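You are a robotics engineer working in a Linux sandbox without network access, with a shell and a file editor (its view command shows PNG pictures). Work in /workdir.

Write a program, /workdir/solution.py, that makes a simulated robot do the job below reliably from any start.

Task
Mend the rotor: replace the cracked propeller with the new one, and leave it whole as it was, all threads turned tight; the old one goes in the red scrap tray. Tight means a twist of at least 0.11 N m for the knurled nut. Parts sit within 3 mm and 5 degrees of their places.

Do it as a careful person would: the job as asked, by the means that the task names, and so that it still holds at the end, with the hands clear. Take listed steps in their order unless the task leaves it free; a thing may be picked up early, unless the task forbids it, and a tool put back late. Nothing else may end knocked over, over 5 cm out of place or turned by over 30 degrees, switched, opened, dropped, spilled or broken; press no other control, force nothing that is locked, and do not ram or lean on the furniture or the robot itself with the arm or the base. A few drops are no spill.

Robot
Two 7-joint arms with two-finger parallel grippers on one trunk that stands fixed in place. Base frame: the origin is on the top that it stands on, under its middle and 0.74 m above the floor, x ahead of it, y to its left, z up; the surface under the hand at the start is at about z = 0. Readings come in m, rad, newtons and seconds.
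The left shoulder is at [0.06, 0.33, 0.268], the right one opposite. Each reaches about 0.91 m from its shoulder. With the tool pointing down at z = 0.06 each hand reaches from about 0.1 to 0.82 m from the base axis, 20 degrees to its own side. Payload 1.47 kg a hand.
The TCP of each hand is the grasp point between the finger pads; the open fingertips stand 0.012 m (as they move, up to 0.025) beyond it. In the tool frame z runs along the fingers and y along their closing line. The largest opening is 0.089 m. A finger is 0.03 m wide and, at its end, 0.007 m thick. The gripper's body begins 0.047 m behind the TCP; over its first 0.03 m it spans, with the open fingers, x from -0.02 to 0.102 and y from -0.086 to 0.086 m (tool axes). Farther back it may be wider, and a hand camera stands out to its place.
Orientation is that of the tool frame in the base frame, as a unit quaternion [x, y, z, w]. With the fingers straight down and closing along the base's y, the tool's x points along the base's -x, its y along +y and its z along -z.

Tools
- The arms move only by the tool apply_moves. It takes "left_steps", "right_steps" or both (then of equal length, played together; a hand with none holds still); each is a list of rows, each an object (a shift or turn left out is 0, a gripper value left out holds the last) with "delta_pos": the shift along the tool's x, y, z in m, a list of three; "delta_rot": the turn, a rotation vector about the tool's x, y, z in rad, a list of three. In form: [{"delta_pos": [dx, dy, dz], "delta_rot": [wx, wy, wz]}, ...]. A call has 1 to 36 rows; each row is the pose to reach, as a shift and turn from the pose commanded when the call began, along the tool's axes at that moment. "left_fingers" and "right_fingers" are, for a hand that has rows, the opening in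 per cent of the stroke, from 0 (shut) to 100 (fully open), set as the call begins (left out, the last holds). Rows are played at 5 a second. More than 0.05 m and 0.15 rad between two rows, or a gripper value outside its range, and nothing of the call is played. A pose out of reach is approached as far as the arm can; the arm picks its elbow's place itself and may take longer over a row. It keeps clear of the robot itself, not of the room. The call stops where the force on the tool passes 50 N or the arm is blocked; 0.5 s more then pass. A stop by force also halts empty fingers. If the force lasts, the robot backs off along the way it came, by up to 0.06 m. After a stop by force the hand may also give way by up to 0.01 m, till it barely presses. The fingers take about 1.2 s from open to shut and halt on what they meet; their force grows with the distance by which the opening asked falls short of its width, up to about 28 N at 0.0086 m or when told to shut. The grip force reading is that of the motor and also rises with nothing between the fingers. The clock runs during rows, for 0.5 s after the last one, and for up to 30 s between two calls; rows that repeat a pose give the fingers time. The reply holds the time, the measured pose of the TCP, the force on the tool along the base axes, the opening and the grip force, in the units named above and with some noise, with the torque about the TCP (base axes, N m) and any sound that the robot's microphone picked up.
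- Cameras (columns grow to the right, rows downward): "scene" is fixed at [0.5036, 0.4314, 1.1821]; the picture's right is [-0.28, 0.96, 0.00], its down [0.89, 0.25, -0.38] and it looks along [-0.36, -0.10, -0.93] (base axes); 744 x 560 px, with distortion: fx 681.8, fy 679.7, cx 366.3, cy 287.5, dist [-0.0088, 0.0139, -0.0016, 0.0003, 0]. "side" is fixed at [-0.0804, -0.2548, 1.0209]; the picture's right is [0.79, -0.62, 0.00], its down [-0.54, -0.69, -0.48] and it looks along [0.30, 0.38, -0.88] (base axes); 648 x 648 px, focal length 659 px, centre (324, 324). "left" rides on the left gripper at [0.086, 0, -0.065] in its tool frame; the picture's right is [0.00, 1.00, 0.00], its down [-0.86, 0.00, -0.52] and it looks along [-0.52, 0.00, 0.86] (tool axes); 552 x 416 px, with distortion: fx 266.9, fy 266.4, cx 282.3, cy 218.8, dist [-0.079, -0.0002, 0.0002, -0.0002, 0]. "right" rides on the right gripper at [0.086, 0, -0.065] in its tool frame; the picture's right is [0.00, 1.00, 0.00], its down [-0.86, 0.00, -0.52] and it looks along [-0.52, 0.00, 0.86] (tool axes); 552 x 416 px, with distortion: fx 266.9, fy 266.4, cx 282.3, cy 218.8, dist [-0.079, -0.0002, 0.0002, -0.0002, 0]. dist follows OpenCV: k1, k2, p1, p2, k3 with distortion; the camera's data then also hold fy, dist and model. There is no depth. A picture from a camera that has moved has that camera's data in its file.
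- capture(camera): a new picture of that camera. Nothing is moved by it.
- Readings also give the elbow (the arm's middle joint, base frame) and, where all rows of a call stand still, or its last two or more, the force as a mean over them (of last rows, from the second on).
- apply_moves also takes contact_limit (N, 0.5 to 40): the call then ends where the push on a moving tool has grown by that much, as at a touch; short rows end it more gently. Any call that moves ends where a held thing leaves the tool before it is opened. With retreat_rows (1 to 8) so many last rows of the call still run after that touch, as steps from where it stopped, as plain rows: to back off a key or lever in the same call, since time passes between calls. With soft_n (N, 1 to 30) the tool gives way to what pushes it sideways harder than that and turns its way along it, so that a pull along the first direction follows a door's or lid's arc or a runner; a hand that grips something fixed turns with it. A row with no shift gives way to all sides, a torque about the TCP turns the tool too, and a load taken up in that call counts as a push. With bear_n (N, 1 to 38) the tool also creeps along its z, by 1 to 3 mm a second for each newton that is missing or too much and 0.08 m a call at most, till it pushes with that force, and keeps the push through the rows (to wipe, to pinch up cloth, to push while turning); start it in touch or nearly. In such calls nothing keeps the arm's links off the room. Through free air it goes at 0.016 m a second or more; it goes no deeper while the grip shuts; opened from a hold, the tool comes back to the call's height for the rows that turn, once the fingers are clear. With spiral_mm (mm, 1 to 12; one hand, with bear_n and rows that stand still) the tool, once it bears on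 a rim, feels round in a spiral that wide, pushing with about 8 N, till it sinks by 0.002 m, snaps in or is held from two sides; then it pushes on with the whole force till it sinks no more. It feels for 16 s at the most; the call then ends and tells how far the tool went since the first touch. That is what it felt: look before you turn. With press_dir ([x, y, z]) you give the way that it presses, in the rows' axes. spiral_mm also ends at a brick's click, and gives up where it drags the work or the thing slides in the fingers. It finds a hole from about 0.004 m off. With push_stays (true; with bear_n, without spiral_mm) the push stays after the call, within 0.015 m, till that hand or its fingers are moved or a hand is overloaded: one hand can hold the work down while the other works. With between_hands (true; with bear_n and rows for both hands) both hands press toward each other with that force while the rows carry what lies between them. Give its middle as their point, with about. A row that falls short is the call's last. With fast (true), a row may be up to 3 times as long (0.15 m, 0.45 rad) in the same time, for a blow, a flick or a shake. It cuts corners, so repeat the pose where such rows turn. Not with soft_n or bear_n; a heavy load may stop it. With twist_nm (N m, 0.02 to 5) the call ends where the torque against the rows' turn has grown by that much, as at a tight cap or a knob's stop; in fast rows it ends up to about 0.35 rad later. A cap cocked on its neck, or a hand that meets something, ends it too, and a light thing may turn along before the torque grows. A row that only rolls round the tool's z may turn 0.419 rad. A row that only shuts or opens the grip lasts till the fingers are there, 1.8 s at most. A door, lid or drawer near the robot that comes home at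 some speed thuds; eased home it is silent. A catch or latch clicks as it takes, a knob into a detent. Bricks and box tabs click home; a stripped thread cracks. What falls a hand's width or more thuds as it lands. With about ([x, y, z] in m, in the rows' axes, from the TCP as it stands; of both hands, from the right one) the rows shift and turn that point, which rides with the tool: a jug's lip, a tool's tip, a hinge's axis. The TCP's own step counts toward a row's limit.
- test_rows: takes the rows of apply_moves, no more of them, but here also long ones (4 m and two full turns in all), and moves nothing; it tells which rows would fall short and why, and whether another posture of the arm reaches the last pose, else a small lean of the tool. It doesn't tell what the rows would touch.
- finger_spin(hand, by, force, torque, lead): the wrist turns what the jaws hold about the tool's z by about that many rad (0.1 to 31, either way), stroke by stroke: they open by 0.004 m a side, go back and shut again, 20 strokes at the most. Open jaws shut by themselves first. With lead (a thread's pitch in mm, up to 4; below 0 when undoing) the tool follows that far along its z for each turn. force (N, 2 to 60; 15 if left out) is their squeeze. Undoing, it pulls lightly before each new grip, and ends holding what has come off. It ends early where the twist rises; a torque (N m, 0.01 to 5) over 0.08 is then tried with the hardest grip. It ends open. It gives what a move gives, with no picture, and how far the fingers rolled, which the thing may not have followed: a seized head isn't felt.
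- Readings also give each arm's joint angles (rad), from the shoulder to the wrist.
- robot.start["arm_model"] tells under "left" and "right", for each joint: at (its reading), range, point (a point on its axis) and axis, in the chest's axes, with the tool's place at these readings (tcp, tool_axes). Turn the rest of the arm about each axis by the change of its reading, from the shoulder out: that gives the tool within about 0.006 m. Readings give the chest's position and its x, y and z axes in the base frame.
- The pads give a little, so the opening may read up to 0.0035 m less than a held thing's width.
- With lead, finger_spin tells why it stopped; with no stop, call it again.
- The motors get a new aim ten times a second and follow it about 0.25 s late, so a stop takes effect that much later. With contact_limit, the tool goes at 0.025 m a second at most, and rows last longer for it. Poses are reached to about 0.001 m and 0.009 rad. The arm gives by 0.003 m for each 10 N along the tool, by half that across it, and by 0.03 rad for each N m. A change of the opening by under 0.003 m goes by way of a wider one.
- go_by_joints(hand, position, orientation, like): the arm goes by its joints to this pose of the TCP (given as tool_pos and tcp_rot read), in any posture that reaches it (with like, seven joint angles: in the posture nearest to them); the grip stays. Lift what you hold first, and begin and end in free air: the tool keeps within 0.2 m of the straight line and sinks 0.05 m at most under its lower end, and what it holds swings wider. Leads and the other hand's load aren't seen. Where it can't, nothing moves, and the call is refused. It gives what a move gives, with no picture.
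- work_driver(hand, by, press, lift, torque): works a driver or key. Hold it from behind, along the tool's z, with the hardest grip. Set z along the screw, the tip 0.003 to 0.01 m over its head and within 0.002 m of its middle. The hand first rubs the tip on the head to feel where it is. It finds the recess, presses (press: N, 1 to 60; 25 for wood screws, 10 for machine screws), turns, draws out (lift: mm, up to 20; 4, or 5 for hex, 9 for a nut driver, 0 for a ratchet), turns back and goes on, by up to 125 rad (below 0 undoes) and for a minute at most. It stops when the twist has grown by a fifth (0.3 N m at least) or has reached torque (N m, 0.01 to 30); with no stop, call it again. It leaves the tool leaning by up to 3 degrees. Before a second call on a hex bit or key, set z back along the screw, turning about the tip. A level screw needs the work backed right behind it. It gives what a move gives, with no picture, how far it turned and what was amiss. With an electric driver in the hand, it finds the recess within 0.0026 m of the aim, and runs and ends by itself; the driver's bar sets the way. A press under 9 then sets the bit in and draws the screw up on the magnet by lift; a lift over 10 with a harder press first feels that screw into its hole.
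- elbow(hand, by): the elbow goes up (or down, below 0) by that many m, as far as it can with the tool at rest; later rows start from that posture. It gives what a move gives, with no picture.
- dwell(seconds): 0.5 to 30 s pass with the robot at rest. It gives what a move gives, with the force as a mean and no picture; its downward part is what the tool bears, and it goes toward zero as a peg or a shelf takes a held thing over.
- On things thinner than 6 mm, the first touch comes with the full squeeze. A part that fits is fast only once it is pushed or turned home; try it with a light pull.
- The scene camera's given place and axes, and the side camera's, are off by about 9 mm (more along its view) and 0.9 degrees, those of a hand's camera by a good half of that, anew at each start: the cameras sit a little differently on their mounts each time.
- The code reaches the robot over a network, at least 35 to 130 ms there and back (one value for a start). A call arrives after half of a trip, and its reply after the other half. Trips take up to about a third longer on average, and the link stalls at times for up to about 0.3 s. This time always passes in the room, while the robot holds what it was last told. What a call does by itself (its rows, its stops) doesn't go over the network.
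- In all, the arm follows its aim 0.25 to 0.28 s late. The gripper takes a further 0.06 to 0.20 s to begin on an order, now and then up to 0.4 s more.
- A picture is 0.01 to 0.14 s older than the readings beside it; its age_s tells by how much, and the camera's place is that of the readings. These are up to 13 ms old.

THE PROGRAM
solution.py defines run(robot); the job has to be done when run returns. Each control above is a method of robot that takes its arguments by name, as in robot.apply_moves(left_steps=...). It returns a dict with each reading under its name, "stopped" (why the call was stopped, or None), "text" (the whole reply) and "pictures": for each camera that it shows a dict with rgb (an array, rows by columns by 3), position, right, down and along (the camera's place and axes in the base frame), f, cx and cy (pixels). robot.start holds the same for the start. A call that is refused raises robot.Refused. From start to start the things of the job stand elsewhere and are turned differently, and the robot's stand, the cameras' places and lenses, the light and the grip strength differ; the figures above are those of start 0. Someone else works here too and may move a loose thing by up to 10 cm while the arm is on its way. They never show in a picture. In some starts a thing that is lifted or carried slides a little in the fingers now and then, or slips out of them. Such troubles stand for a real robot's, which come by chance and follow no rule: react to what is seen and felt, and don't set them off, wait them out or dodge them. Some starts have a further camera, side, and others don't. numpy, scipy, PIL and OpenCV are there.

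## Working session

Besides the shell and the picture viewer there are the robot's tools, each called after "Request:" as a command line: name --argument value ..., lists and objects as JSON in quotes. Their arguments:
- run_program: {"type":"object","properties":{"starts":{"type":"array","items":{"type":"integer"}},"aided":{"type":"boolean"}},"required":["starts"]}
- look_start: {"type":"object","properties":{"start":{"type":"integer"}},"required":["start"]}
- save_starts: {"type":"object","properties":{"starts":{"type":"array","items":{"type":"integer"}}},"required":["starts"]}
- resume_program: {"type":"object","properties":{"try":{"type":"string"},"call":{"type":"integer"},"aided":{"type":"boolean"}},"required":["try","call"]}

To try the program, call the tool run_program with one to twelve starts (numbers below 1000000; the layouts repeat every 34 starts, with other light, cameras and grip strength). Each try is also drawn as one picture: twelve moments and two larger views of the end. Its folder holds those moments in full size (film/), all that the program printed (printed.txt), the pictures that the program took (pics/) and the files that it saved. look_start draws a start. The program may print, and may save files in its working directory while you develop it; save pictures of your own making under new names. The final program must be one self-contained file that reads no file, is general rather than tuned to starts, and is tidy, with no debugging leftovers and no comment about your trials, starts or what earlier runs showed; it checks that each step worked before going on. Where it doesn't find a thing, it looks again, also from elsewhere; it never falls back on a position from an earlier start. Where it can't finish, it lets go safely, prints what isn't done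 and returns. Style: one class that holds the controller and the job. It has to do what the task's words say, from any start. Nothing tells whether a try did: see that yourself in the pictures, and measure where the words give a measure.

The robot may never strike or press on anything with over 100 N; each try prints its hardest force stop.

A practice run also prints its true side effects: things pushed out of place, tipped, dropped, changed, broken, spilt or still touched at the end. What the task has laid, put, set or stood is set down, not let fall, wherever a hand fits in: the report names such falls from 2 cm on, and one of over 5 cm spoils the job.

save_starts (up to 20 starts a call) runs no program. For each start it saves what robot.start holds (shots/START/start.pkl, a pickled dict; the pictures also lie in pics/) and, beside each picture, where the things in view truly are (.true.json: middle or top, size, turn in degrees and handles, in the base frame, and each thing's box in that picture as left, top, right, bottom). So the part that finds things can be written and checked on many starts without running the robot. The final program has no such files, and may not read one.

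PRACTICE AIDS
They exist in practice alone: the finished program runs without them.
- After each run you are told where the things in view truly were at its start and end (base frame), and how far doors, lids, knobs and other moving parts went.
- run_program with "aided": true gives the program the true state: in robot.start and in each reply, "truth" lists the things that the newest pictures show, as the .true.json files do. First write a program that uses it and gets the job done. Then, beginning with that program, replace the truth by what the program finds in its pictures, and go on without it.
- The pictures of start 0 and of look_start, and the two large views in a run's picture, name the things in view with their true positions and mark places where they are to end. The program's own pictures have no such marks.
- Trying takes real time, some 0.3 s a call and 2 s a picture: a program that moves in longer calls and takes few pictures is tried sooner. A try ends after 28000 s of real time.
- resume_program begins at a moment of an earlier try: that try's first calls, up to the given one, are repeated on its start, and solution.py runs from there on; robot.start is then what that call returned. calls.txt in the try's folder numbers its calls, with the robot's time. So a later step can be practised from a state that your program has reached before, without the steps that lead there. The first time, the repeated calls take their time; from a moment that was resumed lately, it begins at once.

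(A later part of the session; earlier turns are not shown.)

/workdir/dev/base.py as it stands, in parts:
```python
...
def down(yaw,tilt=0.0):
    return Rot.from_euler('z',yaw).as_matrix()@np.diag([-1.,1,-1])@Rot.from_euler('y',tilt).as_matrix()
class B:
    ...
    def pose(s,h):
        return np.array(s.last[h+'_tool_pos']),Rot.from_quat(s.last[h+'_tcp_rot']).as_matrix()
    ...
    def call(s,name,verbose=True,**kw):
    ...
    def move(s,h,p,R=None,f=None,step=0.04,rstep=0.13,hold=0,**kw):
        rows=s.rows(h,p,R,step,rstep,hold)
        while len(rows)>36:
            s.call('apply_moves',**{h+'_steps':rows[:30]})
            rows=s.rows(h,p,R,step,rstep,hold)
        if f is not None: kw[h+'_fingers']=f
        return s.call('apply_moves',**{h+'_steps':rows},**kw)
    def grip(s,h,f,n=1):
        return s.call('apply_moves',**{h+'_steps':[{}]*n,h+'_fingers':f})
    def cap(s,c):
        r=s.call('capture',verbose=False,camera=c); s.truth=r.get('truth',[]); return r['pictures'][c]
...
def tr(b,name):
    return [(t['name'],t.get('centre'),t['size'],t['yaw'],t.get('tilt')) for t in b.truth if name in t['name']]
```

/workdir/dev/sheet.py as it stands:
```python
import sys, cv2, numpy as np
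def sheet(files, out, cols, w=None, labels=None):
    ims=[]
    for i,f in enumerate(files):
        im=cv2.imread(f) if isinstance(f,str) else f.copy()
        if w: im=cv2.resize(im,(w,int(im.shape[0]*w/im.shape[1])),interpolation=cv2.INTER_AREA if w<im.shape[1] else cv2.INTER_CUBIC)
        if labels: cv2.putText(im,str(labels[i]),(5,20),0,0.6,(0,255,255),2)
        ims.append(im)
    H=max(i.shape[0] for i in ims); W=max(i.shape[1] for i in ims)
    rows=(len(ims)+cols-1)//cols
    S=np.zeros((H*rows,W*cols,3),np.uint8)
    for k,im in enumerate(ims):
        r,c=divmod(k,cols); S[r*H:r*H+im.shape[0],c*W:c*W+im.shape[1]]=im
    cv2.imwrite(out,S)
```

Request:
run_program --starts '[10,15,19,29]' --aided true

```text
start 10: the program ran to its end; ended at 31 s after 6 calls; force stops 0; side effects: none; picture: runs/013_start10/film.png
truly, at the start (base frame, m): new propeller middle [0.197, 0.189, 0.007], turned -12.0 degrees; spinner middle [0.245, 0.3, 0.091], turned -90.0 degrees; cracked propeller middle [0.245, 0.3, 0.049], turned -90.0 degrees; red scrap tray top [0.315, 0.738, 0.004], turned -109.0 degrees; rotor leaflet middle [0.548, 0.239, 0.133], turned -100.0 degrees
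truly, at the end (base frame, m): new propeller middle [0.197, 0.189, 0.007], turned -12.0 degrees; clamp plate middle [0.245, 0.3, 0.059], turned -90.0 degrees; spinner middle [0.245, 0.3, 0.091], turned -90.0 degrees; cracked propeller middle [0.245, 0.3, 0.049], turned -90.0 degrees; red scrap tray top [0.315, 0.738, 0.004], turned -109.0 degrees; rotor leaflet middle [0.548, 0.239, 0.133], turned -100.0 degrees; scrap tray middle [0.315, 0.738, 0.015], turned -109.0 degrees
T0 1797969426.0725906
apply_moves {'right_fingers': 100} t 7.1 [[0.3001, 0.0799, 0.3197], [-0.8, 0.3, 0.3], [0.03, -0.01, 0.04], 0.089, 0.0] yaw -90.2 [] 2.8s
apply_moves {} t 10.4 [[0.3003, -0.0003, 0.3203], [0.1, 0.5, -0.1], [0.01, 0.04, 0.0], 0.089, 0.0] yaw -179.6 [] 2.8s
dwell {'seconds': 20} t 31.1 [[0.3001, 0.0, 0.3205], [-0.4, -0.2, 0.0], [0.0, 0.0, 0.01], 0.089, 0.0] yaw -179.5 [] 14.3s
T1 1797969451.7150166

start 15: the program ran to its end; ended at 30 s after 6 calls; force stops 0; side effects: none; picture: runs/013_start15/film.png
truly, at the start (base frame, m): new propeller middle [0.262, -0.096, 0.007], turned -173.0 degrees; spinner middle [0.195, 0.3, 0.091], turned -90.0 degrees; cracked propeller middle [0.195, 0.3, 0.049], turned -90.0 degrees; red scrap tray top [0.252, 0.675, 0.004], turned -84.0 degrees; scrap tray middle [0.252, 0.675, 0.015], turned -84.0 degrees; rotor leaflet middle [0.527, 0.294, 0.133], turned -102.0 degrees
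truly, at the end (base frame, m): new propeller middle [0.262, -0.096, 0.007], turned -173.0 degrees; clamp plate middle [0.195, 0.3, 0.059], turned -90.0 degrees; spinner middle [0.195, 0.3, 0.091], turned -90.0 degrees; cracked propeller middle [0.195, 0.3, 0.049], turned -90.0 degrees; red scrap tray top [0.252, 0.675, 0.004], turned -84.0 degrees; rotor leaflet middle [0.527, 0.294, 0.133], turned -102.0 degrees; scrap tray middle [0.252, 0.675, 0.015], turned -84.0 degrees
T0 1797969426.2059953
apply_moves {'right_fingers': 100} t 6.3 [[0.2991, 0.0798, 0.3199], [0.3, 0.0, 0.3], [-0.02, -0.02, -0.03], 0.0888, 0.1] yaw -90.3 [] 2.3s
apply_moves {} t 9.6 [[0.3007, -0.0003, 0.3209], [0.0, 0.4, -0.7], [-0.02, 0.01, 0.01], 0.0888, 0.1] yaw -179.8 [] 3.3s
dwell {'seconds': 20} t 30.3 [[0.3009, -0.0001, 0.32], [0.5, -0.3, 0.8], [0.04, 0.02, -0.01], 0.0888, 0.1] yaw -179.5 [] 16.0s
T1 1797969453.9634573

start 19: the program ran to its end; ended at 31 s after 6 calls; force stops 0; side effects: none; picture: runs/013_start19/film.png
truly, at the start (base frame, m): new propeller middle [0.251, 0.155, 0.007], turned -32.0 degrees; clamp plate middle [0.245, 0.3, 0.059], turned -90.0 degrees; spinner middle [0.245, 0.3, 0.091], turned -90.0 degrees; cracked propeller middle [0.245, 0.3, 0.049], turned -90.0 degrees; red scrap tray top [0.261, 0.738, 0.004], turned -71.0 degrees; rotor leaflet middle [0.57, 0.397, 0.133], turned -87.0 degrees; scrap tray middle [0.261, 0.738, 0.015], turned -71.0 degrees
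truly, at the end (base frame, m): new propeller middle [0.251, 0.155, 0.007], turned -32.0 degrees; clamp plate middle [0.245, 0.3, 0.059], turned -90.0 degrees; spinner middle [0.245, 0.3, 0.091], turned -90.0 degrees; cracked propeller middle [0.245, 0.3, 0.049], turned -90.0 degrees; red scrap tray top [0.261, 0.738, 0.004], turned -71.0 degrees; scrap tray middle [0.261, 0.738, 0.015], turned -71.0 degrees
T0 1797969424.4222672
apply_moves {'right_fingers': 100} t 6.9 [[0.3011, 0.079, 0.3194], [-0.4, 0.7, -0.2], [0.0, -0.01, 0.02], 0.0889, 0.0] yaw -90.2 [] 3.1s
apply_moves {} t 10.2 [[0.3003, 0.0002, 0.3204], [-0.6, -0.1, 0.7], [-0.01, 0.01, 0.03], 0.0889, 0.0] yaw -179.8 [] 3.1s
dwell {'seconds': 20} t 30.9 [[0.3002, 0.0003, 0.3204], [-0.4, 0.1, -0.9], [-0.03, 0.02, 0.01], 0.0889, 0.0] yaw -179.8 [] 15.2s
T1 1797969452.3491058

start 29: the program ran to its end; ended at 31 s after 6 calls; force stops 0; side effects: none; picture: runs/013_start29/film.png
truly, at the start (base frame, m): new propeller middle [0.347, 0.176, 0.007], turned -86.0 degrees; spinner middle [0.245, 0.3, 0.091], turned -90.0 degrees; cracked propeller middle [0.245, 0.3, 0.049], turned -90.0 degrees; red scrap tray top [0.186, 0.706, 0.004], turned -86.0 degrees; rotor leaflet middle [0.546, 0.316, 0.133], turned -100.0 degrees
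truly, at the end (base frame, m): new propeller middle [0.347, 0.176, 0.007], turned -86.0 degrees; clamp plate middle [0.245, 0.3, 0.059], turned -90.0 degrees; spinner middle [0.245, 0.3, 0.091], turned -90.0 degrees; cracked propeller middle [0.245, 0.3, 0.049], turned -90.0 degrees; red scrap tray top [0.186, 0.706, 0.004], turned -86.0 degrees; scrap tray middle [0.186, 0.706, 0.015], turned -86.0 degrees
T0 1797969425.1764002
apply_moves {'right_fingers': 100} t 7.0 [[0.2984, 0.0801, 0.3205], [0.5, 0.6, -1.4], [-0.01, -0.02, 0.03], 0.0887, 0.0] yaw -89.9 [] 2.1s
apply_moves {} t 10.1 [[0.3006, 0.0001, 0.3182], [0.0, 1.1, -0.2], [0.02, 0.0, 0.02], 0.0887, 0.0] yaw -179.9 [] 2.1s
dwell {'seconds': 20} t 30.7 [[0.3007, 0.0003, 0.3182], [0.1, 1.1, -0.3], [-0.01, 0.0, 0.0], 0.0887, 0.0] yaw -179.7 [] 14.4s
T1 1797969450.2630064
```

```bash
cd /workdir; grep -H "^T[01]" runs/01[3-6]*/printed.txt; cd dev; python3 -c "
from sheet import *
import glob
fs=[f for f in sorted(glob.glob('../runs/01[3-6]*/pics/*.png'),key=lambda f:(f[-9:],f)) if '/000_' not in f]
sheet(fs,'/tmp/a.png',4,480)"
```

```text
runs/013_start10/printed.txt:T0 1797969426.0725906
runs/013_start10/printed.txt:T1 1797969451.7150166
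runs/013_start15/printed.txt:T0 1797969426.2059953
runs/013_start15/printed.txt:T1 1797969453.9634573
runs/013_start19/printed.txt:T0 1797969424.4222672
runs/013_start19/printed.txt:T1 1797969452.3491058
runs/013_start29/printed.txt:T0 1797969425.1764002
runs/013_start29/printed.txt:T1 1797969450.2630064
```

View /tmp/a.png

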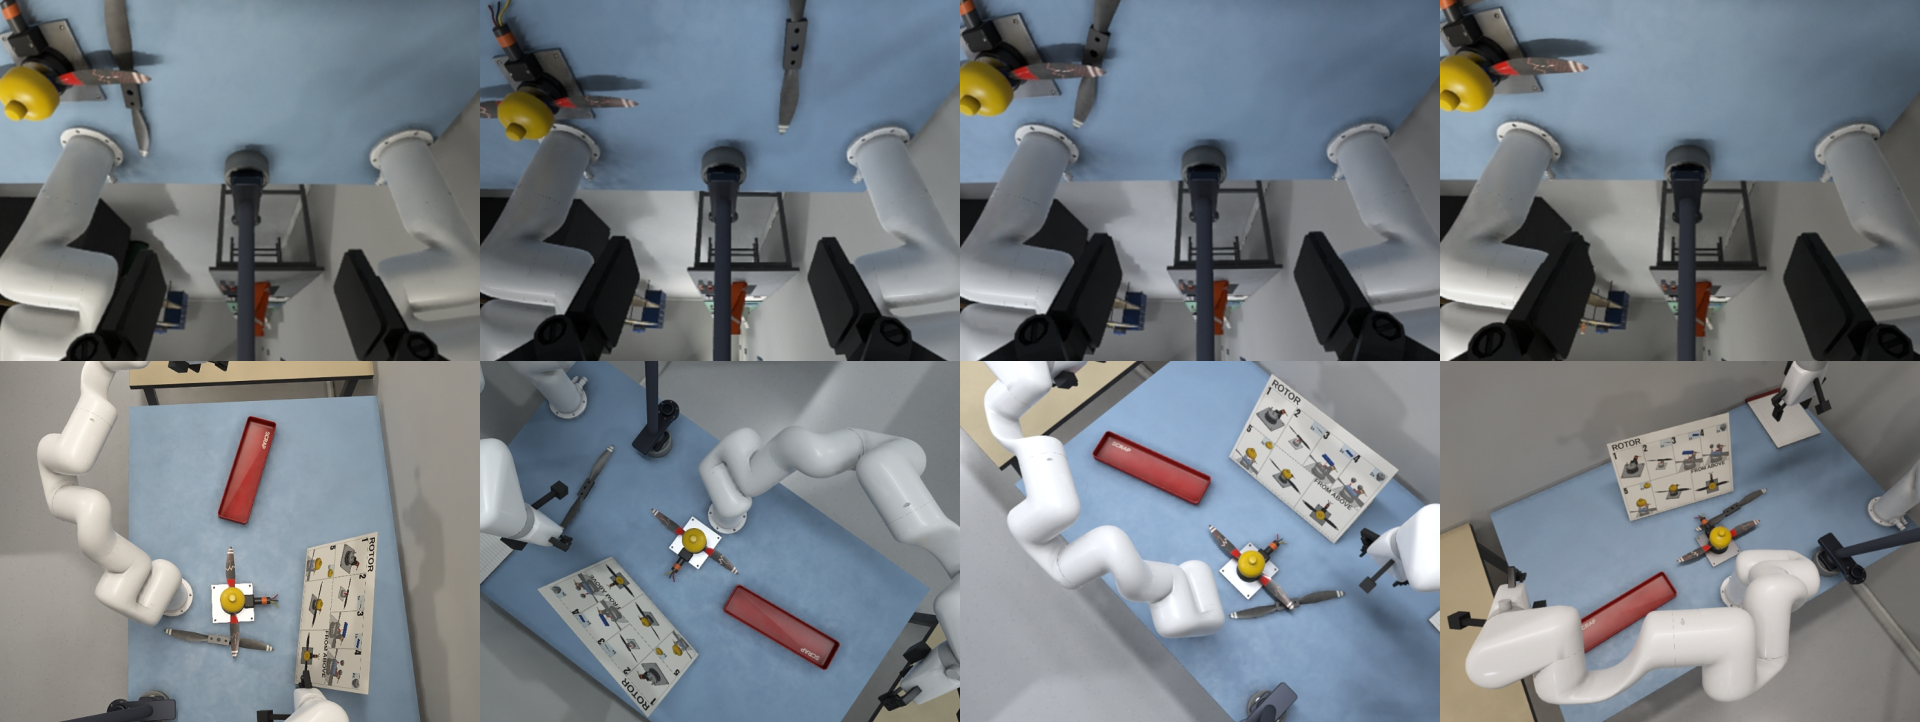

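```bash
cd /workdir; cat >> dev/base.py <<'E'
def mv(b,p,yaw=None,f=None,step=0.04,hold=3,h='right',**kw):
    return b.move(h,p,None if yaw is None else down(np.radians(yaw)),f=f,step=step,hold=hold,**kw)
def roll(b,deg,f=None,pre=0,dz=0.0,post=0,h='right',**kw):
    n=int(np.ceil(abs(np.radians(deg))/0.41))
    rows=[{}]*pre+[{'delta_rot':[0,0,-np.radians(deg)*k/n],'delta_pos':[0,0,-dz*k/n]} for k in range(1,n+1)]
    rows+=[rows[-1]]*post
    if f is not None: kw[h+'_fingers']=f
    return b.call('apply_moves',**{h+'_steps':rows},**kw)
E
cat > dev/e10.py <<'E'
def run(robot):
    b=B(robot); h='right'
    mv(b,[0.245,0.322,0.12],-240,f=34)
    mv(b,[0.245,0.322,0.1012],-240,step=0.004)
    mv(b,[0.245,0.322,0.1012],-240)
    b.grip(h,0)
    for i in range(4):
        roll(b,5,post=3)
    b.cap(h); print(tr(b,'nut'))
    roll(b,-20,f=34,pre=3)
    for i in range(22):
        r=roll(b,140,f=0,pre=4,post=0)
        if i in(0,5) or i>=14: b.cap(h); print(i,tr(b,'nut'))
        if i>=14:
            r=b.call('apply_moves',right_steps=[{'delta_pos':[0,0,-0.0015]}]*4)
            if r['right_wrist_force'][2]>-2: break
            b.call('apply_moves',right_steps=[{'delta_pos':[0,0,0.0015]}]*2)
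        roll(b,-140,f=34,pre=3)
    p,R=b.pose(h)
    b.move(h,p+[0,0,0.02],step=0.004,contact_limit=6)
    b.cap(h); print(tr(b,'nut'))
E
cat dev/base.py dev/e10.py > solution.py
```

```text
(no output)
```

Request:
resume_program --try "runs/010_start1" --call 32 --aided true

```text
start 1: the program ran to its end; ended at 163 s after 45 calls; force stops 0; side effects: rotor nut0 is still touched; picture: runs/014_start1/film.png
truly, at the start (base frame, m): new propeller middle [0.172, -0.106, 0.007], turned -67.0 degrees; clamp plate middle [0.245, 0.3, 0.059], turned -90.0 degrees; spinner middle [0.245, 0.3, 0.091], turned -90.0 degrees; cracked propeller middle [0.245, 0.3, 0.049], turned -90.0 degrees; red scrap tray top [0.173, 0.689, 0.004], turned -71.0 degrees; rotor leaflet middle [0.496, 0.386, 0.133], turned -80.0 degrees
truly, at the end (base frame, m): new propeller middle [0.172, -0.106, 0.007], turned -67.0 degrees; clamp plate middle [0.245, 0.3, 0.059], turned -90.0 degrees; knurled nut middle [0.245, 0.322, 0.079], turned -143.0 degrees; knurled nut middle [0.245, 0.278, 0.073], turned -90.0 degrees; spinner middle [0.363, -0.05, 0.028], turned -90.0 degrees; cracked propeller middle [0.245, 0.3, 0.049], turned -90.0 degrees; red scrap tray top [0.173, 0.689, 0.004], turned -71.0 degrees; rotor leaflet middle [0.496, 0.386, 0.133], turned -80.0 degrees; scrap tray middle [0.173, 0.689, 0.015], turned -71.0 degrees
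] yaw 119.5 [] 2.1s
apply_moves {'right_fingers': 0} t 125.1 [[0.2449, 0.3221, 0.1018], [0.7, 2.6, 0.6], [0.01, -0.02, 0.03], 0.0212, 27.5] yaw -100.0 [] 4.1s
apply_moves {'right_fingers': 34} t 128.0 [[0.2441, 0.3214, 0.1014], [-0.2, 0.5, 0.8], [-0.01, 0.02, 0.01], 0.0305, 0.1] yaw 119.6 [] 2.0s
apply_moves {'right_fingers': 0} t 131.2 [[0.2449, 0.3223, 0.1017], [2.7, 2.6, -0.3], [0.06, 0.09, 0.01], 0.022, 27.7] yaw -99.7 [] 3.2s
apply_moves {'right_fingers': 34} t 134.1 [[0.2457, 0.3213, 0.1001], [-0.2, -0.6, -0.2], [0.0, -0.01, 0.01], 0.0299, 0.1] yaw 119.6 [] 3.1s
apply_moves {'right_fingers': 0} t 137.1 [[0.245, 0.3228, 0.1001], [-0.9, 3.8, -0.4], [0.02, -0.01, -0.02], 0.0219, 27.7] yaw -100.0 [] 3.8s
apply_moves {'right_fingers': 34} t 139.8 [[0.2449, 0.3222, 0.1011], [-1.6, -0.2, 0.3], [0.0, 0.02, -0.03], 0.0301, 0.0] yaw 119.6 [] 2.0s
apply_moves {'right_fingers': 0} t 143.1 [[0.2449, 0.3213, 0.1014], [-0.1, -0.5, 2.6], [-0.02, 0.01, 0.04], 0.0212, 28.0] yaw -99.9 [] 4.0s
apply_moves {'right_fingers': 34} t 146.0 [[0.2452, 0.3225, 0.1014], [-0.5, 0.7, -0.2], [0.02, 0.01, -0.04], 0.0303, 0.1] yaw 119.9 [] 2.2s
apply_moves {'right_fingers': 0} t 149.0 [[0.2449, 0.3218, 0.1018], [2.1, -0.5, 0.4], [-0.04, -0.02, 0.02], 0.0217, 27.6] yaw -100.3 [] 3.4s
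apply_moves {'right_fingers': 34} t 151.6 [[0.2448, 0.3218, 0.1016], [0.2, 0.0, -0.3], [-0.04, 0.02, 0.01], 0.0295, 0.1] yaw 119.5 [] 2.8s
apply_moves {'right_fingers': 0} t 154.6 [[0.245, 0.3219, 0.1021], [0.4, 0.4, 3.4], [-0.01, -0.02, 0.02], 0.022, 28.1] yaw -99.9 [] 3.8s
apply_moves {'right_fingers': 34} t 157.2 [[0.2457, 0.3216, 0.1009], [0.7, -0.1, -0.8], [0.02, 0.0, 0.03], 0.0299, 0.1] yaw 119.4 [] 1.7s
apply_moves {'right_fingers': 0} t 160.5 [[0.2451, 0.322, 0.1001], [0.3, 4.7, -0.9], [0.01, -0.03, -0.02], 0.0211, 27.9] yaw -99.8 [] 7.4s
14 [('knurled nut', [0.245, 0.322, 0.079], [0.022, 0.022, 0.019], -142.0, 0), ('knurled nut', [0.245, 0.278, 0.073], [0.022, 0.022, 0.019], -90.0, 0)]
apply_moves {} t 161.9 [[0.2451, 0.322, 0.1001], [0.1, 1.0, -1.5], [0.04, -0.01, 0.01], 0.0211, 27.9] yaw -100.2 [] 2.0s
apply_moves {'contact_limit': 6} t 163.0 [[0.2451, 0.322, 0.1001], [-0.5, -0.6, 0.3], [-0.01, 0.0, 0.01], 0.0211, 27.4] yaw -100.3 ['stopped in row 2 (right hand): the force on the tool changed by as much as was asked; the commanded pose now l'] 2.1s
[('knurled nut', [0.245, 0.322, 0.079], [0.022, 0.022, 0.019], -143.0, 0), ('knurled nut', [0.245, 0.278, 0.073], [0.022, 0.022, 0.019], -90.0, 0)]
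```

```bash
cd /workdir; d=$(ls -d runs/* | tail -1); head -24 $d/printed.txt | cut -c1-200
```

```text
apply_moves {'right_fingers': 34} t 61.6 [[0.2432, 0.3239, 0.1202], [0.2, 0.5, 0.1], [-0.02, -0.04, 0.01], 0.0298, 0.0] yaw 120.0 [] 2.2s
apply_moves {} t 63.8 [[0.2456, 0.3221, 0.1021], [-0.2, 0.0, 0.1], [0.01, 0.02, -0.02], 0.0298, 0.0] yaw 120.0 [] 1.7s
apply_moves {} t 65.2 [[0.2444, 0.322, 0.1012], [0.8, 1.5, 0.6], [-0.03, 0.02, 0.04], 0.0298, 0.1] yaw 120.0 [] 1.3s
apply_moves {'right_fingers': 0} t 66.4 [[0.2447, 0.3221, 0.1012], [1.5, 0.9, 0.3], [0.02, -0.04, 0.0], 0.0219, 28.1] yaw 120.0 [] 1.2s
apply_moves {} t 67.8 [[0.2451, 0.3214, 0.1012], [0.1, 0.6, -0.6], [0.0, -0.03, -0.09], 0.0219, 27.8] yaw 124.6 [] 2.1s
apply_moves {} t 69.2 [[0.2452, 0.3214, 0.1012], [1.4, 0.3, -0.9], [-0.02, 0.01, -0.04], 0.0216, 27.9] yaw 129.7 [] 1.8s
apply_moves {} t 70.6 [[0.246, 0.3207, 0.1013], [1.5, 2.5, -0.3], [0.04, 0.02, -0.11], 0.0213, 28.1] yaw 134.8 [] 2.7s
apply_moves {} t 72.0 [[0.2462, 0.3206, 0.1013], [3.3, 2.8, -0.1], [0.03, -0.04, -0.14], 0.0213, 28.2] yaw 139.5 [] 2.2s
[('knurled nut', [0.245, 0.322, 0.073], [0.022, 0.022, 0.019], -86.0, 0), ('knurled nut', [0.245, 0.278, 0.073], [0.022, 0.022, 0.019], -90.0, 0)]
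apply_moves {'right_fingers': 34} t 73.9 [[0.2456, 0.3214, 0.1022], [-0.1, 0.5, 0.1], [-0.03, 0.02, -0.01], 0.0304, 0.0] yaw 120.0 [] 1.9s
apply_moves {'right_fingers': 0} t 77.1 [[0.245, 0.3223, 0.1021], [-0.7, 2.5, 1.6], [0.02, 0.01, -0.02], 0.0222, 27.7] yaw -99.7 [] 4.1s
0 [('knurled nut', [0.245, 0.322, 0.073], [0.022, 0.022, 0.019], 54.0, 0), ('knurled nut', [0.245, 0.278, 0.073], [0.022, 0.022, 0.019], -90.0, 0)]
apply_moves {'right_fingers': 34} t 80.2 [[0.2452, 0.3213, 0.1007], [-0.1, 0.0, -0.3], [-0.01, -0.02, -0.02], 0.0295, 0.1] yaw 119.7 [] 3.2s
apply_moves {'right_fingers': 0} t 83.2 [[0.245, 0.3222, 0.1013], [-1.7, 2.2, 0.6], [0.03, 0.01, -0.02], 0.0218, 27.5] yaw -99.8 [] 5.2s
apply_moves {'right_fingers': 34} t 86.2 [[0.2447, 0.3231, 0.1013], [1.2, 0.1, 0.0], [-0.03, 0.0, 0.04], 0.0301, 0.2] yaw 119.7 [] 2.5s
apply_moves {'right_fingers': 0} t 89.2 [[0.245, 0.3211, 0.1006], [-2.4, -4.2, 1.5], [-0.06, 0.05, -0.05], 0.0212, 28.2] yaw -99.8 [] 4.4s
apply_moves {'right_fingers': 34} t 92.4 [[0.246, 0.3214, 0.1014], [-0.6, 0.9, -0.1], [0.04, 0.0, -0.01], 0.0306, 0.1] yaw 119.7 [] 2.5s
apply_moves {'right_fingers': 0} t 95.4 [[0.2451, 0.3216, 0.1027], [-1.5, -4.9, 4.9], [-0.09, 0.03, 0.01], 0.0221, 28.0] yaw -100.1 [] 3.8s
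apply_moves {'right_fingers': 34} t 98.4 [[0.245, 0.322, 0.1009], [0.2, 0.1, 0.6], [-0.02, -0.04, 0.02], 0.03, 0.1] yaw 119.3 [] 2.8s
apply_moves {'right_fingers': 0} t 101.4 [[0.245, 0.3223, 0.1014], [0.0, 0.1, 0.7], [-0.01, 0.0, -0.02], 0.022, 27.8] yaw -100.2 [] 4.5s
apply_moves {'right_fingers': 34} t 104.0 [[0.2447, 0.322, 0.1017], [0.4, 0.3, 0.7], [-0.03, 0.02, -0.02], 0.0299, 0.1] yaw 119.8 [] 2.1s
apply_moves {'right_fingers': 0} t 107.0 [[0.2449, 0.3216, 0.1011], [-0.1, -0.4, 2.3], [-0.01, 0.01, 0.0], 0.021, 28.1] yaw -99.8 [] 3.8s
5 [('knurled nut', [0.245, 0.322, 0.075], [0.022, 0.022, 0.019], 35.0, 0), ('knurled nut', [0.245, 0.278, 0.073], [0.022, 0.022, 0.019], -90.0, 0)]
apply_moves {'right_fingers': 34} t 109.9 [[0.2457, 0.3223, 0.101], [0.0, 1.0, -0.5], [0.0, 0.03, 0.02], 0.0303, 0.0] yaw 119.6 [] 1.9s
```

```bash
cd /workdir; tail -1 runs/014_start1/calls.txt; cat >> dev/base.py <<'E'
def pull_free(b,h='right'):
    r=b.call('apply_moves',right_steps=[{'delta_pos':[0,0,-0.0015*k]} for k in range(1,5)],contact_limit=5)
    return r['stopped'] is None
def unscrew(b,xy,first_test,y0=-240,span=140):
    for i in range(25):
        b.call('apply_moves',verbose=False,right_steps=[{}]*4+[{'delta_rot':[0,0,-np.radians(span)*k/6]} for k in range(1,7)],right_fingers=0)
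        if i>=first_test:
            if pull_free(b): return
        p,R=b.pose('right'); d=R.T@(np.array([*xy,0.1015])-p)
        b.call('apply_moves',verbose=False,right_steps=[{}]*3+[{'delta_pos':(d*k/6).tolist(),'delta_rot':[0,0,np.radians(span)*k/6]} for k in range(1,7)],right_fingers=34)
def setdown(b,xy,yaw,z,f):
    p=b.pose('right')[0]
    mv(b,[p[0],p[1],0.14],hold=0)
    mv(b,[*xy,0.14],yaw,hold=0)
    mv(b,[*xy,z+0.01],yaw)
    mv(b,[*xy,z-0.01],yaw,step=0.002,hold=0,contact_limit=3)
    b.cap('right')
    b.grip('right',f)
    mv(b,[*xy,z+0.04],yaw)
    b.cap('right')
    mv(b,[*xy,0.14],yaw,hold=0)
E
cat > dev/e11.py <<'E'
def run(robot):
    b=B(robot); h='right'
    roll(b,-140,f=34,pre=3)
    mv(b,[0.245,0.322,0.1015],-240)
    unscrew(b,(0.245,0.322),0)
    b.cap(h); print(tr(b,'nut'))
    setdown(b,(0.3,0.08),-180,0.031,40); print(tr(b,'nut'))
    mv(b,[0.245,0.278,0.14],-240,f=34)
    mv(b,[0.245,0.278,0.1015],-240,step=0.008)
    mv(b,[0.245,0.278,0.1015],-240)
    unscrew(b,(0.245,0.278),15)
    b.cap(h); print(tr(b,'nut'))
    setdown(b,(0.3,0.03),-180,0.031,40); print(tr(b,'nut'))
    mv(b,[0.245,0.3,0.14],-180,f=90)
    mv(b,[0.245,0.3,0.10],-180)
    b.cap(h)
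    mv(b,[0.245,0.3,0.0765],-180,step=0.005)
    b.grip(h,0)
    b.cap(h)
    mv(b,[0.245,0.3,0.11],-180,step=0.002,contact_limit=6)
    b.cap(h); print(tr(b,'plate'))
    setdown(b,(0.38,0.08),-180,0.021,90); print(tr(b,'plate'))
    mv(b,[0.245,0.3,0.14],-90,f=50)
    mv(b,[0.245,0.3,0.10],-90)
    b.cap(h)
    mv(b,[0.245,0.3,0.069],-90,step=0.005)
    b.grip(h,0)
    b.cap(h)
    mv(b,[0.245,0.3,0.11],-90,step=0.002,contact_limit=6)
    b.cap(h); print(tr(b,'cracked'))
E
cat dev/base.py dev/e11.py > solution.py
```

```text
77 163.1 s capture
```

Request:
resume_program --try "runs/014_start1" --call 77 --aided true

```text
start 1: the program ran to its end; ended at 386 s after 102 calls; force stops 0; side effects: rotor old is still touched; picture: runs/015_start1/film.png
truly, at the start (base frame, m): new propeller middle [0.172, -0.106, 0.007], turned -67.0 degrees; clamp plate middle [0.245, 0.3, 0.059], turned -90.0 degrees; spinner middle [0.245, 0.3, 0.091], turned -90.0 degrees; cracked propeller middle [0.245, 0.3, 0.049], turned -90.0 degrees; red scrap tray top [0.173, 0.689, 0.004], turned -71.0 degrees; rotor leaflet middle [0.496, 0.386, 0.133], turned -80.0 degrees
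truly, at the end (base frame, m): new propeller middle [0.172, -0.106, 0.007], turned -67.0 degrees; clamp plate middle [0.38, 0.08, 0.004], turned -90.0 degrees; knurled nut middle [0.301, 0.078, 0.01], turned -83.0 degrees; knurled nut middle [0.3, 0.03, 0.01], turned -45.0 degrees; spinner middle [0.363, -0.05, 0.028], turned -90.0 degrees; cracked propeller middle [0.246, 0.299, 0.089], turned -90.0 degrees; red scrap tray top [0.173, 0.689, 0.004], turned -71.0 degrees; rotor leaflet middle [0.496, 0.386, 0.133], turned -80.0 degrees; scrap tray middle [0.173, 0.689, 0.015], turned -71.0 degrees
rs': 90} t 348.3 [[0.2469, 0.3015, 0.1415], [-0.3, 1.0, 0.7], [-0.05, 0.01, 0.01], 0.08, 0.1] yaw -180.0 [] 1.9s
apply_moves {} t 349.9 [[0.2436, 0.3, 0.1016], [-0.3, 0.4, -0.1], [-0.03, -0.01, -0.01], 0.08, 0.1] yaw -180.0 [] 1.0s
apply_moves {} t 352.4 [[0.2451, 0.3, 0.0738], [-0.9, -1.0, -0.4], [-0.02, 0.03, -0.01], 0.08, 0.1] yaw -180.0 [] 1.4s
apply_moves {'right_fingers': 0} t 354.3 [[0.245, 0.3004, 0.0752], [0.8, -1.3, 3.0], [-0.05, 0.04, 0.0], 0.0644, 27.3] yaw -180.0 [] 3.0s
apply_moves {'contact_limit': 6} t 359.2 [[0.2453, 0.2988, 0.1091], [0.3, 0.6, -0.3], [-0.01, -0.03, 0.0], 0.0644, 26.7] yaw 179.9 [] 4.4s
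[('clamp plate', [0.245, 0.299, 0.093], [0.064, 0.024, 0.008], -90.0, 0)]
apply_moves {} t 360.9 [[0.2452, 0.2991, 0.1379], [-0.2, 0.2, -0.4], [-0.04, -0.01, 0.04], 0.0644, 26.8] yaw 179.9 [] 2.0s
apply_moves {} t 362.9 [[0.379, 0.0805, 0.1392], [0.2, 0.3, -0.5], [-0.01, -0.04, 0.02], 0.0644, 26.9] yaw -180.0 [] 2.5s
apply_moves {} t 365.0 [[0.3805, 0.0779, 0.0297], [-0.1, 0.4, -0.1], [0.01, 0.01, 0.0], 0.0644, 27.1] yaw 179.9 [] 1.6s
apply_moves {'contact_limit': 3} t 367.2 [[0.3806, 0.0809, 0.0206], [0.4, 0.4, 0.2], [0.03, 0.03, -0.02], 0.0644, 27.5] yaw 179.9 ['stopped in row 8 (right hand): the force on the tool changed by as much as was asked; the commanded pose now l'] 2.0s
apply_moves {'right_fingers': 90} t 368.5 [[0.3797, 0.0805, 0.0207], [-1.0, 1.2, 0.3], [-0.02, 0.02, -0.01], 0.08, 0.0] yaw 179.9 [] 0.7s
apply_moves {} t 370.1 [[0.3824, 0.0804, 0.0598], [0.0, 0.2, -0.5], [0.03, 0.0, 0.02], 0.08, 0.0] yaw 179.9 [] 0.8s
apply_moves {} t 371.5 [[0.379, 0.0799, 0.1427], [-0.5, 0.1, 0.5], [-0.02, 0.01, -0.02], 0.08, 0.1] yaw -180.0 [] 0.8s
[('clamp plate', [0.38, 0.08, 0.004], [0.064, 0.024, 0.008], -90.0, 0)]
apply_moves {'right_fingers': 50} t 375.3 [[0.2428, 0.2971, 0.137], [0.6, 0.0, -0.6], [0.01, -0.01, 0.02], 0.0439, 0.1] yaw -89.8 [] 2.7s
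apply_moves {} t 376.7 [[0.2438, 0.3009, 0.1037], [-0.5, -0.4, 0.7], [0.02, 0.01, -0.04], 0.0439, 0.0] yaw -89.8 [] 0.7s
apply_moves {} t 379.4 [[0.2475, 0.3004, 0.0679], [0.4, -0.3, 0.5], [-0.03, -0.01, -0.01], 0.0439, 0.0] yaw -89.8 [] 1.7s
apply_moves {'right_fingers': 0} t 380.8 [[0.2454, 0.3011, 0.0681], [-2.1, -0.4, 0.9], [-0.02, 0.05, -0.03], 0.0262, 27.9] yaw -89.8 [] 1.2s
apply_moves {'contact_limit': 6} t 386.3 [[0.2465, 0.3001, 0.1084], [0.9, 0.0, -1.1], [-0.01, 0.0, 0.0], 0.0262, 28.1] yaw -90.3 [] 6.4s
[('cracked propeller', [0.246, 0.299, 0.089], [0.34, 0.034, 0.013], -90.0, 1)]
```

```bash
cd /workdir; d=$(ls -d runs/* | tail -1); grep "contact\|^\[\|fingers': 0" $d/printed.txt | sed 's/(right hand).*now//' | cut -c1-220; cd dev;  python3 -c "
from sheet import *
import glob,os
fs=[f for f in sorted(glob.glob('../$d/pics/*right.png')) if '/000' not in f]
sheet([cv2.imread(f)[150:370,150:410] for f in fs],'/tmp/b.png',5,390,[os.path.basename(f)[:3] for f in fs])"
```

```text
apply_moves {'contact_limit': 5} t 172.0 [[0.2457, 0.3208, 0.108], [0.4, 0.9, 0.5], [0.0, 0.01, -0.02], 0.0214, 28.6] yaw -99.7 [] 1.3s
[('knurled nut', [0.246, 0.321, 0.086], [0.022, 0.022, 0.019], -3.0, 0), ('knurled nut', [0.245, 0.278, 0.073], [0.022, 0.022, 0.019], -90.0, 0)]
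apply_moves {'contact_limit': 3} t 179.9 [[0.3015, 0.0784, 0.0321], [0.3, -0.2, 0.4], [-0.01, -0.02, 0.0], 0.0214, 28.5] yaw -180.0 ['stopped in row 8  l'] 2.5s
[('knurled nut', [0.301, 0.078, 0.01], [0.022, 0.022, 0.019], -83.0, 0), ('knurled nut', [0.245, 0.278, 0.073], [0.022, 0.022, 0.019], -90.0, 0)]
apply_moves {'contact_limit': 5} t 287.8 [[0.2448, 0.2772, 0.1053], [-0.3, -1.7, 0.3], [-0.01, 0.06, 0.0], 0.0212, 27.8] yaw -100.1 ['stopped in row 4  l'] 2.0s
apply_moves {'contact_limit': 5} t 294.8 [[0.2449, 0.2769, 0.1018], [-1.3, -4.2, 0.3], [-0.1, 0.04, -0.01], 0.0219, 27.8] yaw -99.9 ['stopped in row 4  l'] 1.8s
apply_moves {'contact_limit': 5} t 302.9 [[0.2446, 0.2765, 0.101], [-0.4, -0.1, -0.7], [0.04, 0.02, -0.01], 0.0218, 27.5] yaw -100.4 ['stopped in row 4  l'] 2.1s
apply_moves {'contact_limit': 5} t 310.1 [[0.2449, 0.2774, 0.1018], [-0.6, -0.8, -1.0], [-0.04, 0.05, -0.01], 0.0213, 28.0] yaw -100.3 ['stopped in row 4  l'] 2.8s
apply_moves {'contact_limit': 5} t 317.8 [[0.245, 0.2769, 0.1006], [-1.8, -4.7, 1.4], [-0.07, 0.03, -0.03], 0.0221, 28.4] yaw -99.7 ['stopped in row 4  l'] 2.6s
apply_moves {'contact_limit': 5} t 325.4 [[0.2448, 0.2763, 0.1015], [-0.8, -0.4, 0.1], [0.0, -0.01, 0.0], 0.0218, 28.3] yaw -100.4 ['stopped in row 4  l'] 2.4s
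apply_moves {'contact_limit': 5} t 332.9 [[0.2449, 0.2782, 0.1079], [-0.3, 0.7, -0.3], [-0.01, 0.02, 0.0], 0.0212, 27.8] yaw -100.4 [] 2.6s
[('knurled nut', [0.301, 0.078, 0.01], [0.022, 0.022, 0.019], -83.0, 0), ('knurled nut', [0.245, 0.279, 0.085], [0.022, 0.022, 0.019], 35.0, 1)]
apply_moves {'contact_limit': 3} t 341.9 [[0.3006, 0.0292, 0.0323], [-0.3, -0.3, 0.1], [-0.03, 0.01, 0.02], 0.0212, 27.9] yaw 180.0 ['stopped in row 7  l'] 2.3s
[('knurled nut', [0.301, 0.078, 0.01], [0.022, 0.022, 0.019], -83.0, 0), ('knurled nut', [0.3, 0.03, 0.01], [0.022, 0.022, 0.019], -45.0, 0)]
apply_moves {'right_fingers': 0} t 354.3 [[0.245, 0.3004, 0.0752], [0.8, -1.3, 3.0], [-0.05, 0.04, 0.0], 0.0644, 27.3] yaw -180.0 [] 3.0s
apply_moves {'contact_limit': 6} t 359.2 [[0.2453, 0.2988, 0.1091], [0.3, 0.6, -0.3], [-0.01, -0.03, 0.0], 0.0644, 26.7] yaw 179.9 [] 4.4s
[('clamp plate', [0.245, 0.299, 0.093], [0.064, 0.024, 0.008], -90.0, 0)]
apply_moves {'contact_limit': 3} t 367.2 [[0.3806, 0.0809, 0.0206], [0.4, 0.4, 0.2], [0.03, 0.03, -0.02], 0.0644, 27.5] yaw 179.9 ['stopped in row 8  l'] 2.0s
[('clamp plate', [0.38, 0.08, 0.004], [0.064, 0.024, 0.008], -90.0, 0)]
apply_moves {'right_fingers': 0} t 380.8 [[0.2454, 0.3011, 0.0681], [-2.1, -0.4, 0.9], [-0.02, 0.05, -0.03], 0.0262, 27.9] yaw -89.8 [] 1.2s
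apply_moves {'contact_limit': 6} t 386.3 [[0.2465, 0.3001, 0.1084], [0.9, 0.0, -1.1], [-0.01, 0.0, 0.0], 0.0262, 28.1] yaw -90.3 [] 6.4s
[('cracked propeller', [0.246, 0.299, 0.089], [0.34, 0.034, 0.013], -90.0, 1)]
```

View /tmp/b.png

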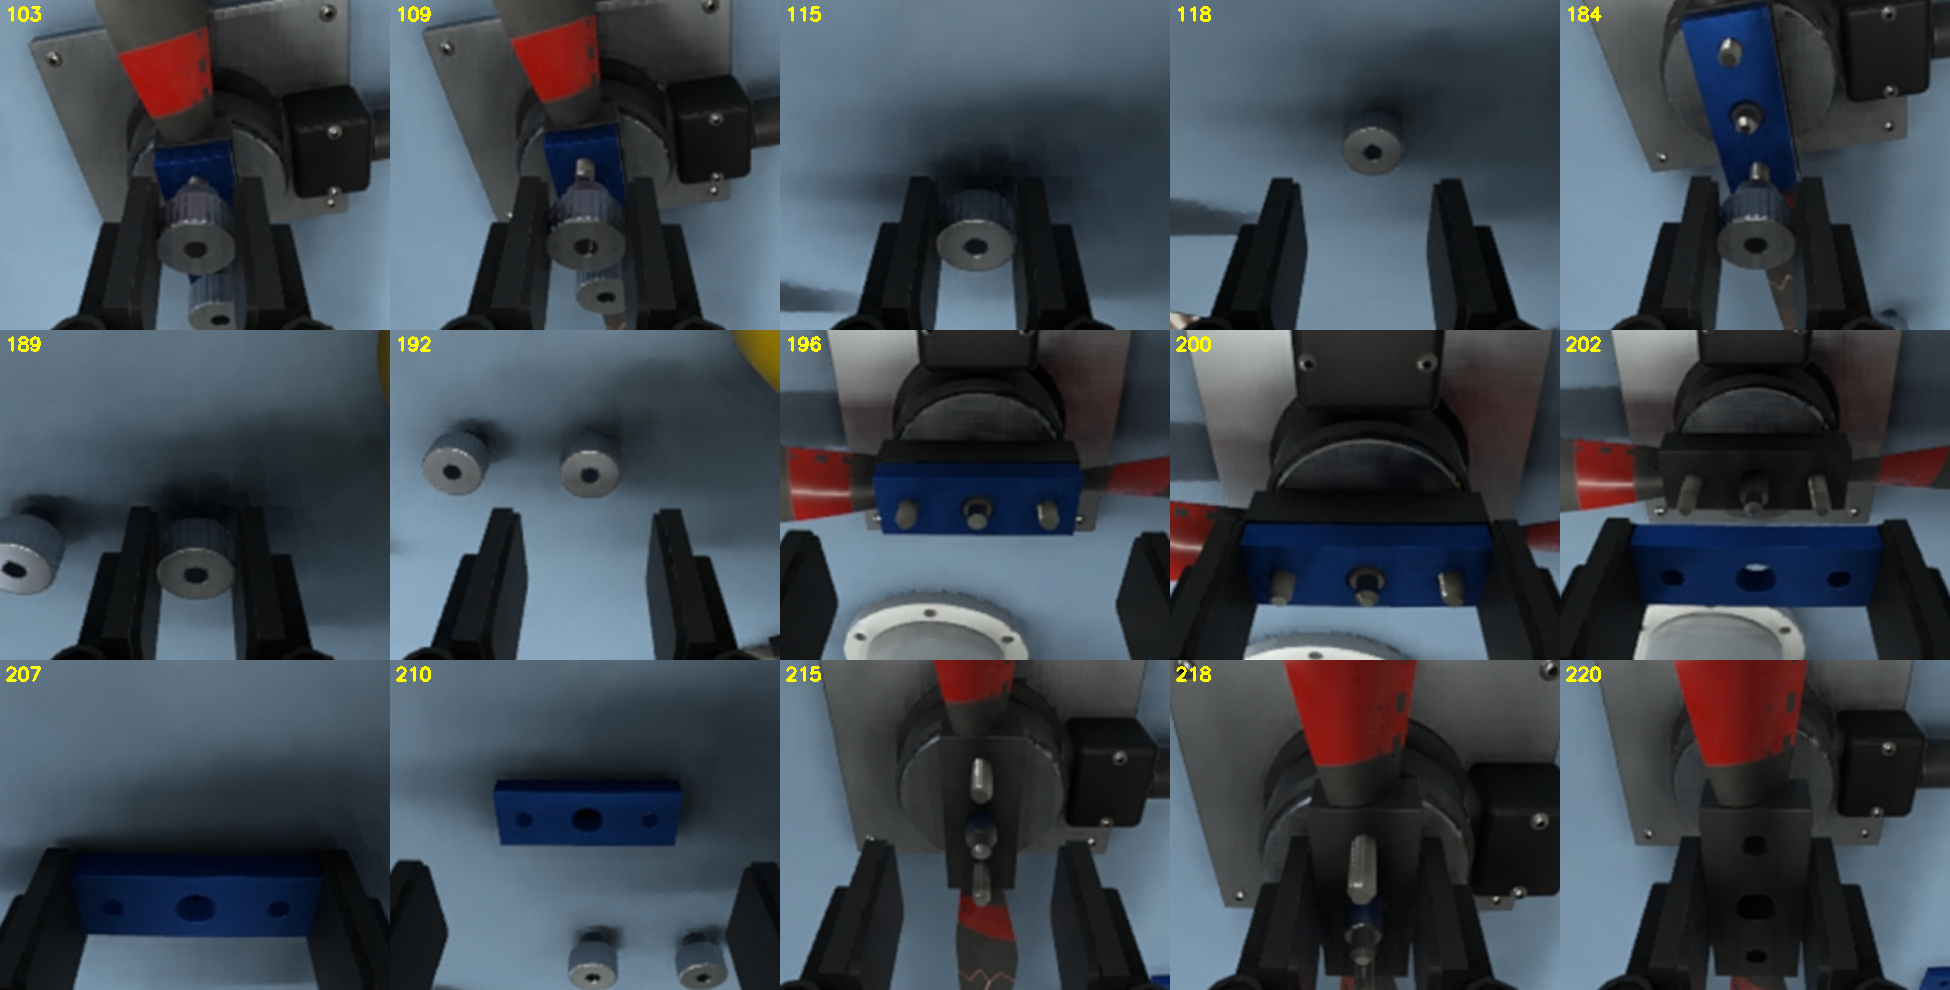

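```bash
cd /workdir; tail -1 runs/015_start1/calls.txt; cat >> dev/base.py <<'E'
class C(B):
    """tracks the commanded pose"""
    def __init__(s,robot):
        B.__init__(s,robot); s.cmd={h:B.pose(s,h) for h in('left','right')}
    def meas(s,h): return B.pose(s,h)
    def pose(s,h): return s.cmd[h]
    def yaw(s,h):
        R=s.meas(h)[1]; return np.degrees(np.arctan2(-R[1,0],-R[0,0]))
    def call(s,name,verbose=True,**kw):
        r=B.call(s,name,verbose,**kw)
        for h in('left','right'):
            if name=='apply_moves' and h+'_steps' in kw:
                if r['stopped'] or 'bear_n' in kw or 'soft_n' in kw or 'out of reach' in r['text']: s.cmd[h]=s.meas(h)
                else:
                    p,R=s.cmd[h]; w=kw[h+'_steps'][-1]
                    s.cmd[h]=(p+R@np.array(w.get('delta_pos',[0,0,0])),R@Rot.from_rotvec(w.get('delta_rot',[0,0,0])).as_matrix())
            elif name in('finger_spin','go_by_joints') and kw['hand']==h: s.cmd[h]=s.meas(h)
        return r
E
cat > dev/e12.py <<'E'
def run(robot):
    b=C(robot); h='right'
    mv(b,[0.245,0.3,0.15],-90,hold=0)
    mv(b,[0.42,-0.2,0.15],-90,hold=0)
    mv(b,[0.46,-0.2,0.04],-90)
    mv(b,[0.46,-0.2,0.0],-90,step=0.002,hold=0,contact_limit=3)
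    b.grip(h,50)
    mv(b,[0.46,-0.2,0.15],-90)
    rng=np.random.default_rng(0)
    def err(): return np.round((b.meas(h)[0]-b.cmd[h][0])*1000,1)
    for i in range(10):
        d=rng.normal(size=3); d*= (0.05 if i<4 else 0.005 if i<7 else 0.001)/np.linalg.norm(d)
        p=np.array([0.245,0.3,0.17]) if i==0 else b.cmd[h][0]+d
        rows=b.rows(h,p,down(-np.pi))
        b.call('apply_moves',verbose=False,right_steps=rows); e=[err()]
        for k in range(3):
            b.call('apply_moves',verbose=False,right_steps=[{}]); e.append(err())
        print('ERR',i,*e)
    mv(b,[0.245,0.3,0.12],-180,f=100)
    mv(b,[0.245,0.3,0.09],-180)
    b.cap(h)
    b.move(h,[0.235,0.3,0.10],down(-np.pi,-0.35),hold=2)
    b.cap(h)
    mv(b,[0.245,0.3,0.10],-120)
    b.cap(h)
    mv(b,[0.245,0.3,0.12],-180,f=0)
    for y in(0.322,0.278):
        mv(b,[0.245,y,0.105],-180)
        mv(b,[0.245,y,0.08],-180,step=0.002,hold=0,contact_limit=3)
        mv(b,[0.245,y,0.105],-180,hold=0)
    mv(b,[0.245,0.3,0.15],-180,f=50)
    mv(b,[0.172,-0.106,0.15],-67,hold=0)
    mv(b,[0.172,-0.106,0.06],-67)
    b.cap(h); print(tr(b,'new'))
E
cat dev/base.py dev/e12.py > solution.py
```

```text
179 386.4 s capture
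```

Request:
resume_program --try "runs/015_start1" --call 179 --aided true

```text
start 1: the program ran to its end; ended at 464 s after 64 calls; force stops 0; side effects: none; picture: runs/016_start1/film.png
truly, at the start (base frame, m): new propeller middle [0.172, -0.106, 0.007], turned -67.0 degrees; clamp plate middle [0.245, 0.3, 0.059], turned -90.0 degrees; spinner middle [0.245, 0.3, 0.091], turned -90.0 degrees; cracked propeller middle [0.245, 0.3, 0.049], turned -90.0 degrees; red scrap tray top [0.173, 0.689, 0.004], turned -71.0 degrees; rotor leaflet middle [0.496, 0.386, 0.133], turned -80.0 degrees
truly, at the end (base frame, m): new propeller middle [0.172, -0.106, 0.007], turned -67.0 degrees; clamp plate middle [0.38, 0.08, 0.004], turned -90.0 degrees; knurled nut middle [0.301, 0.078, 0.01], turned -83.0 degrees; knurled nut middle [0.3, 0.03, 0.01], turned -45.0 degrees; spinner middle [0.363, -0.05, 0.028], turned -90.0 degrees; cracked propeller middle [0.463, -0.201, 0.007], turned -90.0 degrees; red scrap tray top [0.173, 0.689, 0.004], turned -71.0 degrees; scrap tray middle [0.173, 0.689, 0.015], turned -71.0 degrees
5  1.8] [-0.4  0.6  1.8] [-0.4  0.6  1.8] [-0.4  0.5  1.8]
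ERR 9 [-0.4  1.   1.3] [-0.3  0.9  1.4] [-0.3  0.9  1.3] [-0.3  0.9  1.3]
apply_moves {'right_fingers': 100} t 437.0 [[0.2458, 0.3013, 0.1219], [0.1, 0.3, -0.5], [0.02, -0.01, 0.01], 0.0889, 0.0] yaw -180.0 [] 1.3s
apply_moves {} t 438.5 [[0.2433, 0.3003, 0.0929], [-0.7, 0.0, -0.7], [-0.01, 0.0, 0.0], 0.0889, 0.0] yaw -180.0 [] 1.5s
apply_moves {} t 440.2 [[0.234, 0.3008, 0.1014], [0.0, 0.5, -0.6], [0.0, 0.0, -0.01], 0.0889, 0.1] yaw -179.9 [] 1.3s
apply_moves {} t 443.3 [[0.2439, 0.3011, 0.1017], [0.9, 0.1, 0.0], [-0.02, -0.03, 0.01], 0.0889, 0.1] yaw -119.9 [] 2.3s
apply_moves {'right_fingers': 0} t 446.4 [[0.2439, 0.2998, 0.1217], [0.4, -0.1, -0.8], [-0.02, 0.02, 0.03], 0.0, 17.4] yaw -179.9 [] 2.5s
apply_moves {} t 447.8 [[0.2457, 0.3222, 0.1058], [0.6, -0.2, 0.3], [-0.03, -0.02, 0.02], 0.0, 18.6] yaw -179.9 [] 1.4s
apply_moves {'contact_limit': 3} t 450.0 [[0.2444, 0.3228, 0.0947], [1.5, 1.5, 0.7], [-0.01, 0.01, -0.01], 0.0, 18.2] yaw -179.9 ['stopped in row 8 (right hand): the force on the tool changed by as much as was asked; the commanded pose now l'] 3.0s
apply_moves {} t 451.0 [[0.2442, 0.3219, 0.1048], [-0.1, 0.2, 0.6], [-0.02, 0.03, 0.0], 0.0, 18.3] yaw -179.9 [] 1.1s
apply_moves {} t 452.6 [[0.2431, 0.2774, 0.1032], [0.3, -0.3, -0.2], [0.0, -0.01, -0.01], 0.0, 17.8] yaw -179.9 [] 1.5s
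apply_moves {'contact_limit': 3} t 454.8 [[0.2449, 0.2776, 0.0946], [-0.5, 0.6, 0.2], [0.01, 0.0, -0.01], 0.0, 18.3] yaw -179.9 ['stopped in row 8 (right hand): the force on the tool changed by as much as was asked; the commanded pose now l'] 1.3s
apply_moves {} t 455.6 [[0.2444, 0.2775, 0.1048], [0.8, -0.3, -1.0], [0.0, 0.0, 0.03], 0.0, 17.7] yaw 179.7 [] 0.6s
apply_moves {'right_fingers': 50} t 457.2 [[0.2445, 0.2997, 0.15], [1.0, 0.3, -0.4], [0.01, -0.03, -0.02], 0.0444, 0.1] yaw 179.8 [] 0.9s
apply_moves {} t 461.9 [[0.1716, -0.0693, 0.145], [-0.1, 0.1, 0.3], [0.02, -0.01, 0.04], 0.0444, 0.0] yaw -73.2 ['the right forearm leant on something, up to 70 N', 'hardest press of base, trunk or arm so far: 56 N', 'stops so far: 1', 'stopped in row 16 (right hand): the arm was blocked (forearm on something outside); the commanded pose is now '] 2.8s
apply_moves {} t 463.7 [[0.1703, -0.1064, 0.0614], [0.4, -0.5, 0.4], [0.0, 0.01, -0.02], 0.0444, 0.0] yaw -67.2 ['hardest press of base, trunk or arm so far: 56 N', 'stops so far: 1'] 1.1s
[('new propeller', [0.172, -0.106, 0.007], [0.34, 0.034, 0.013], -67.0, 0)]
```

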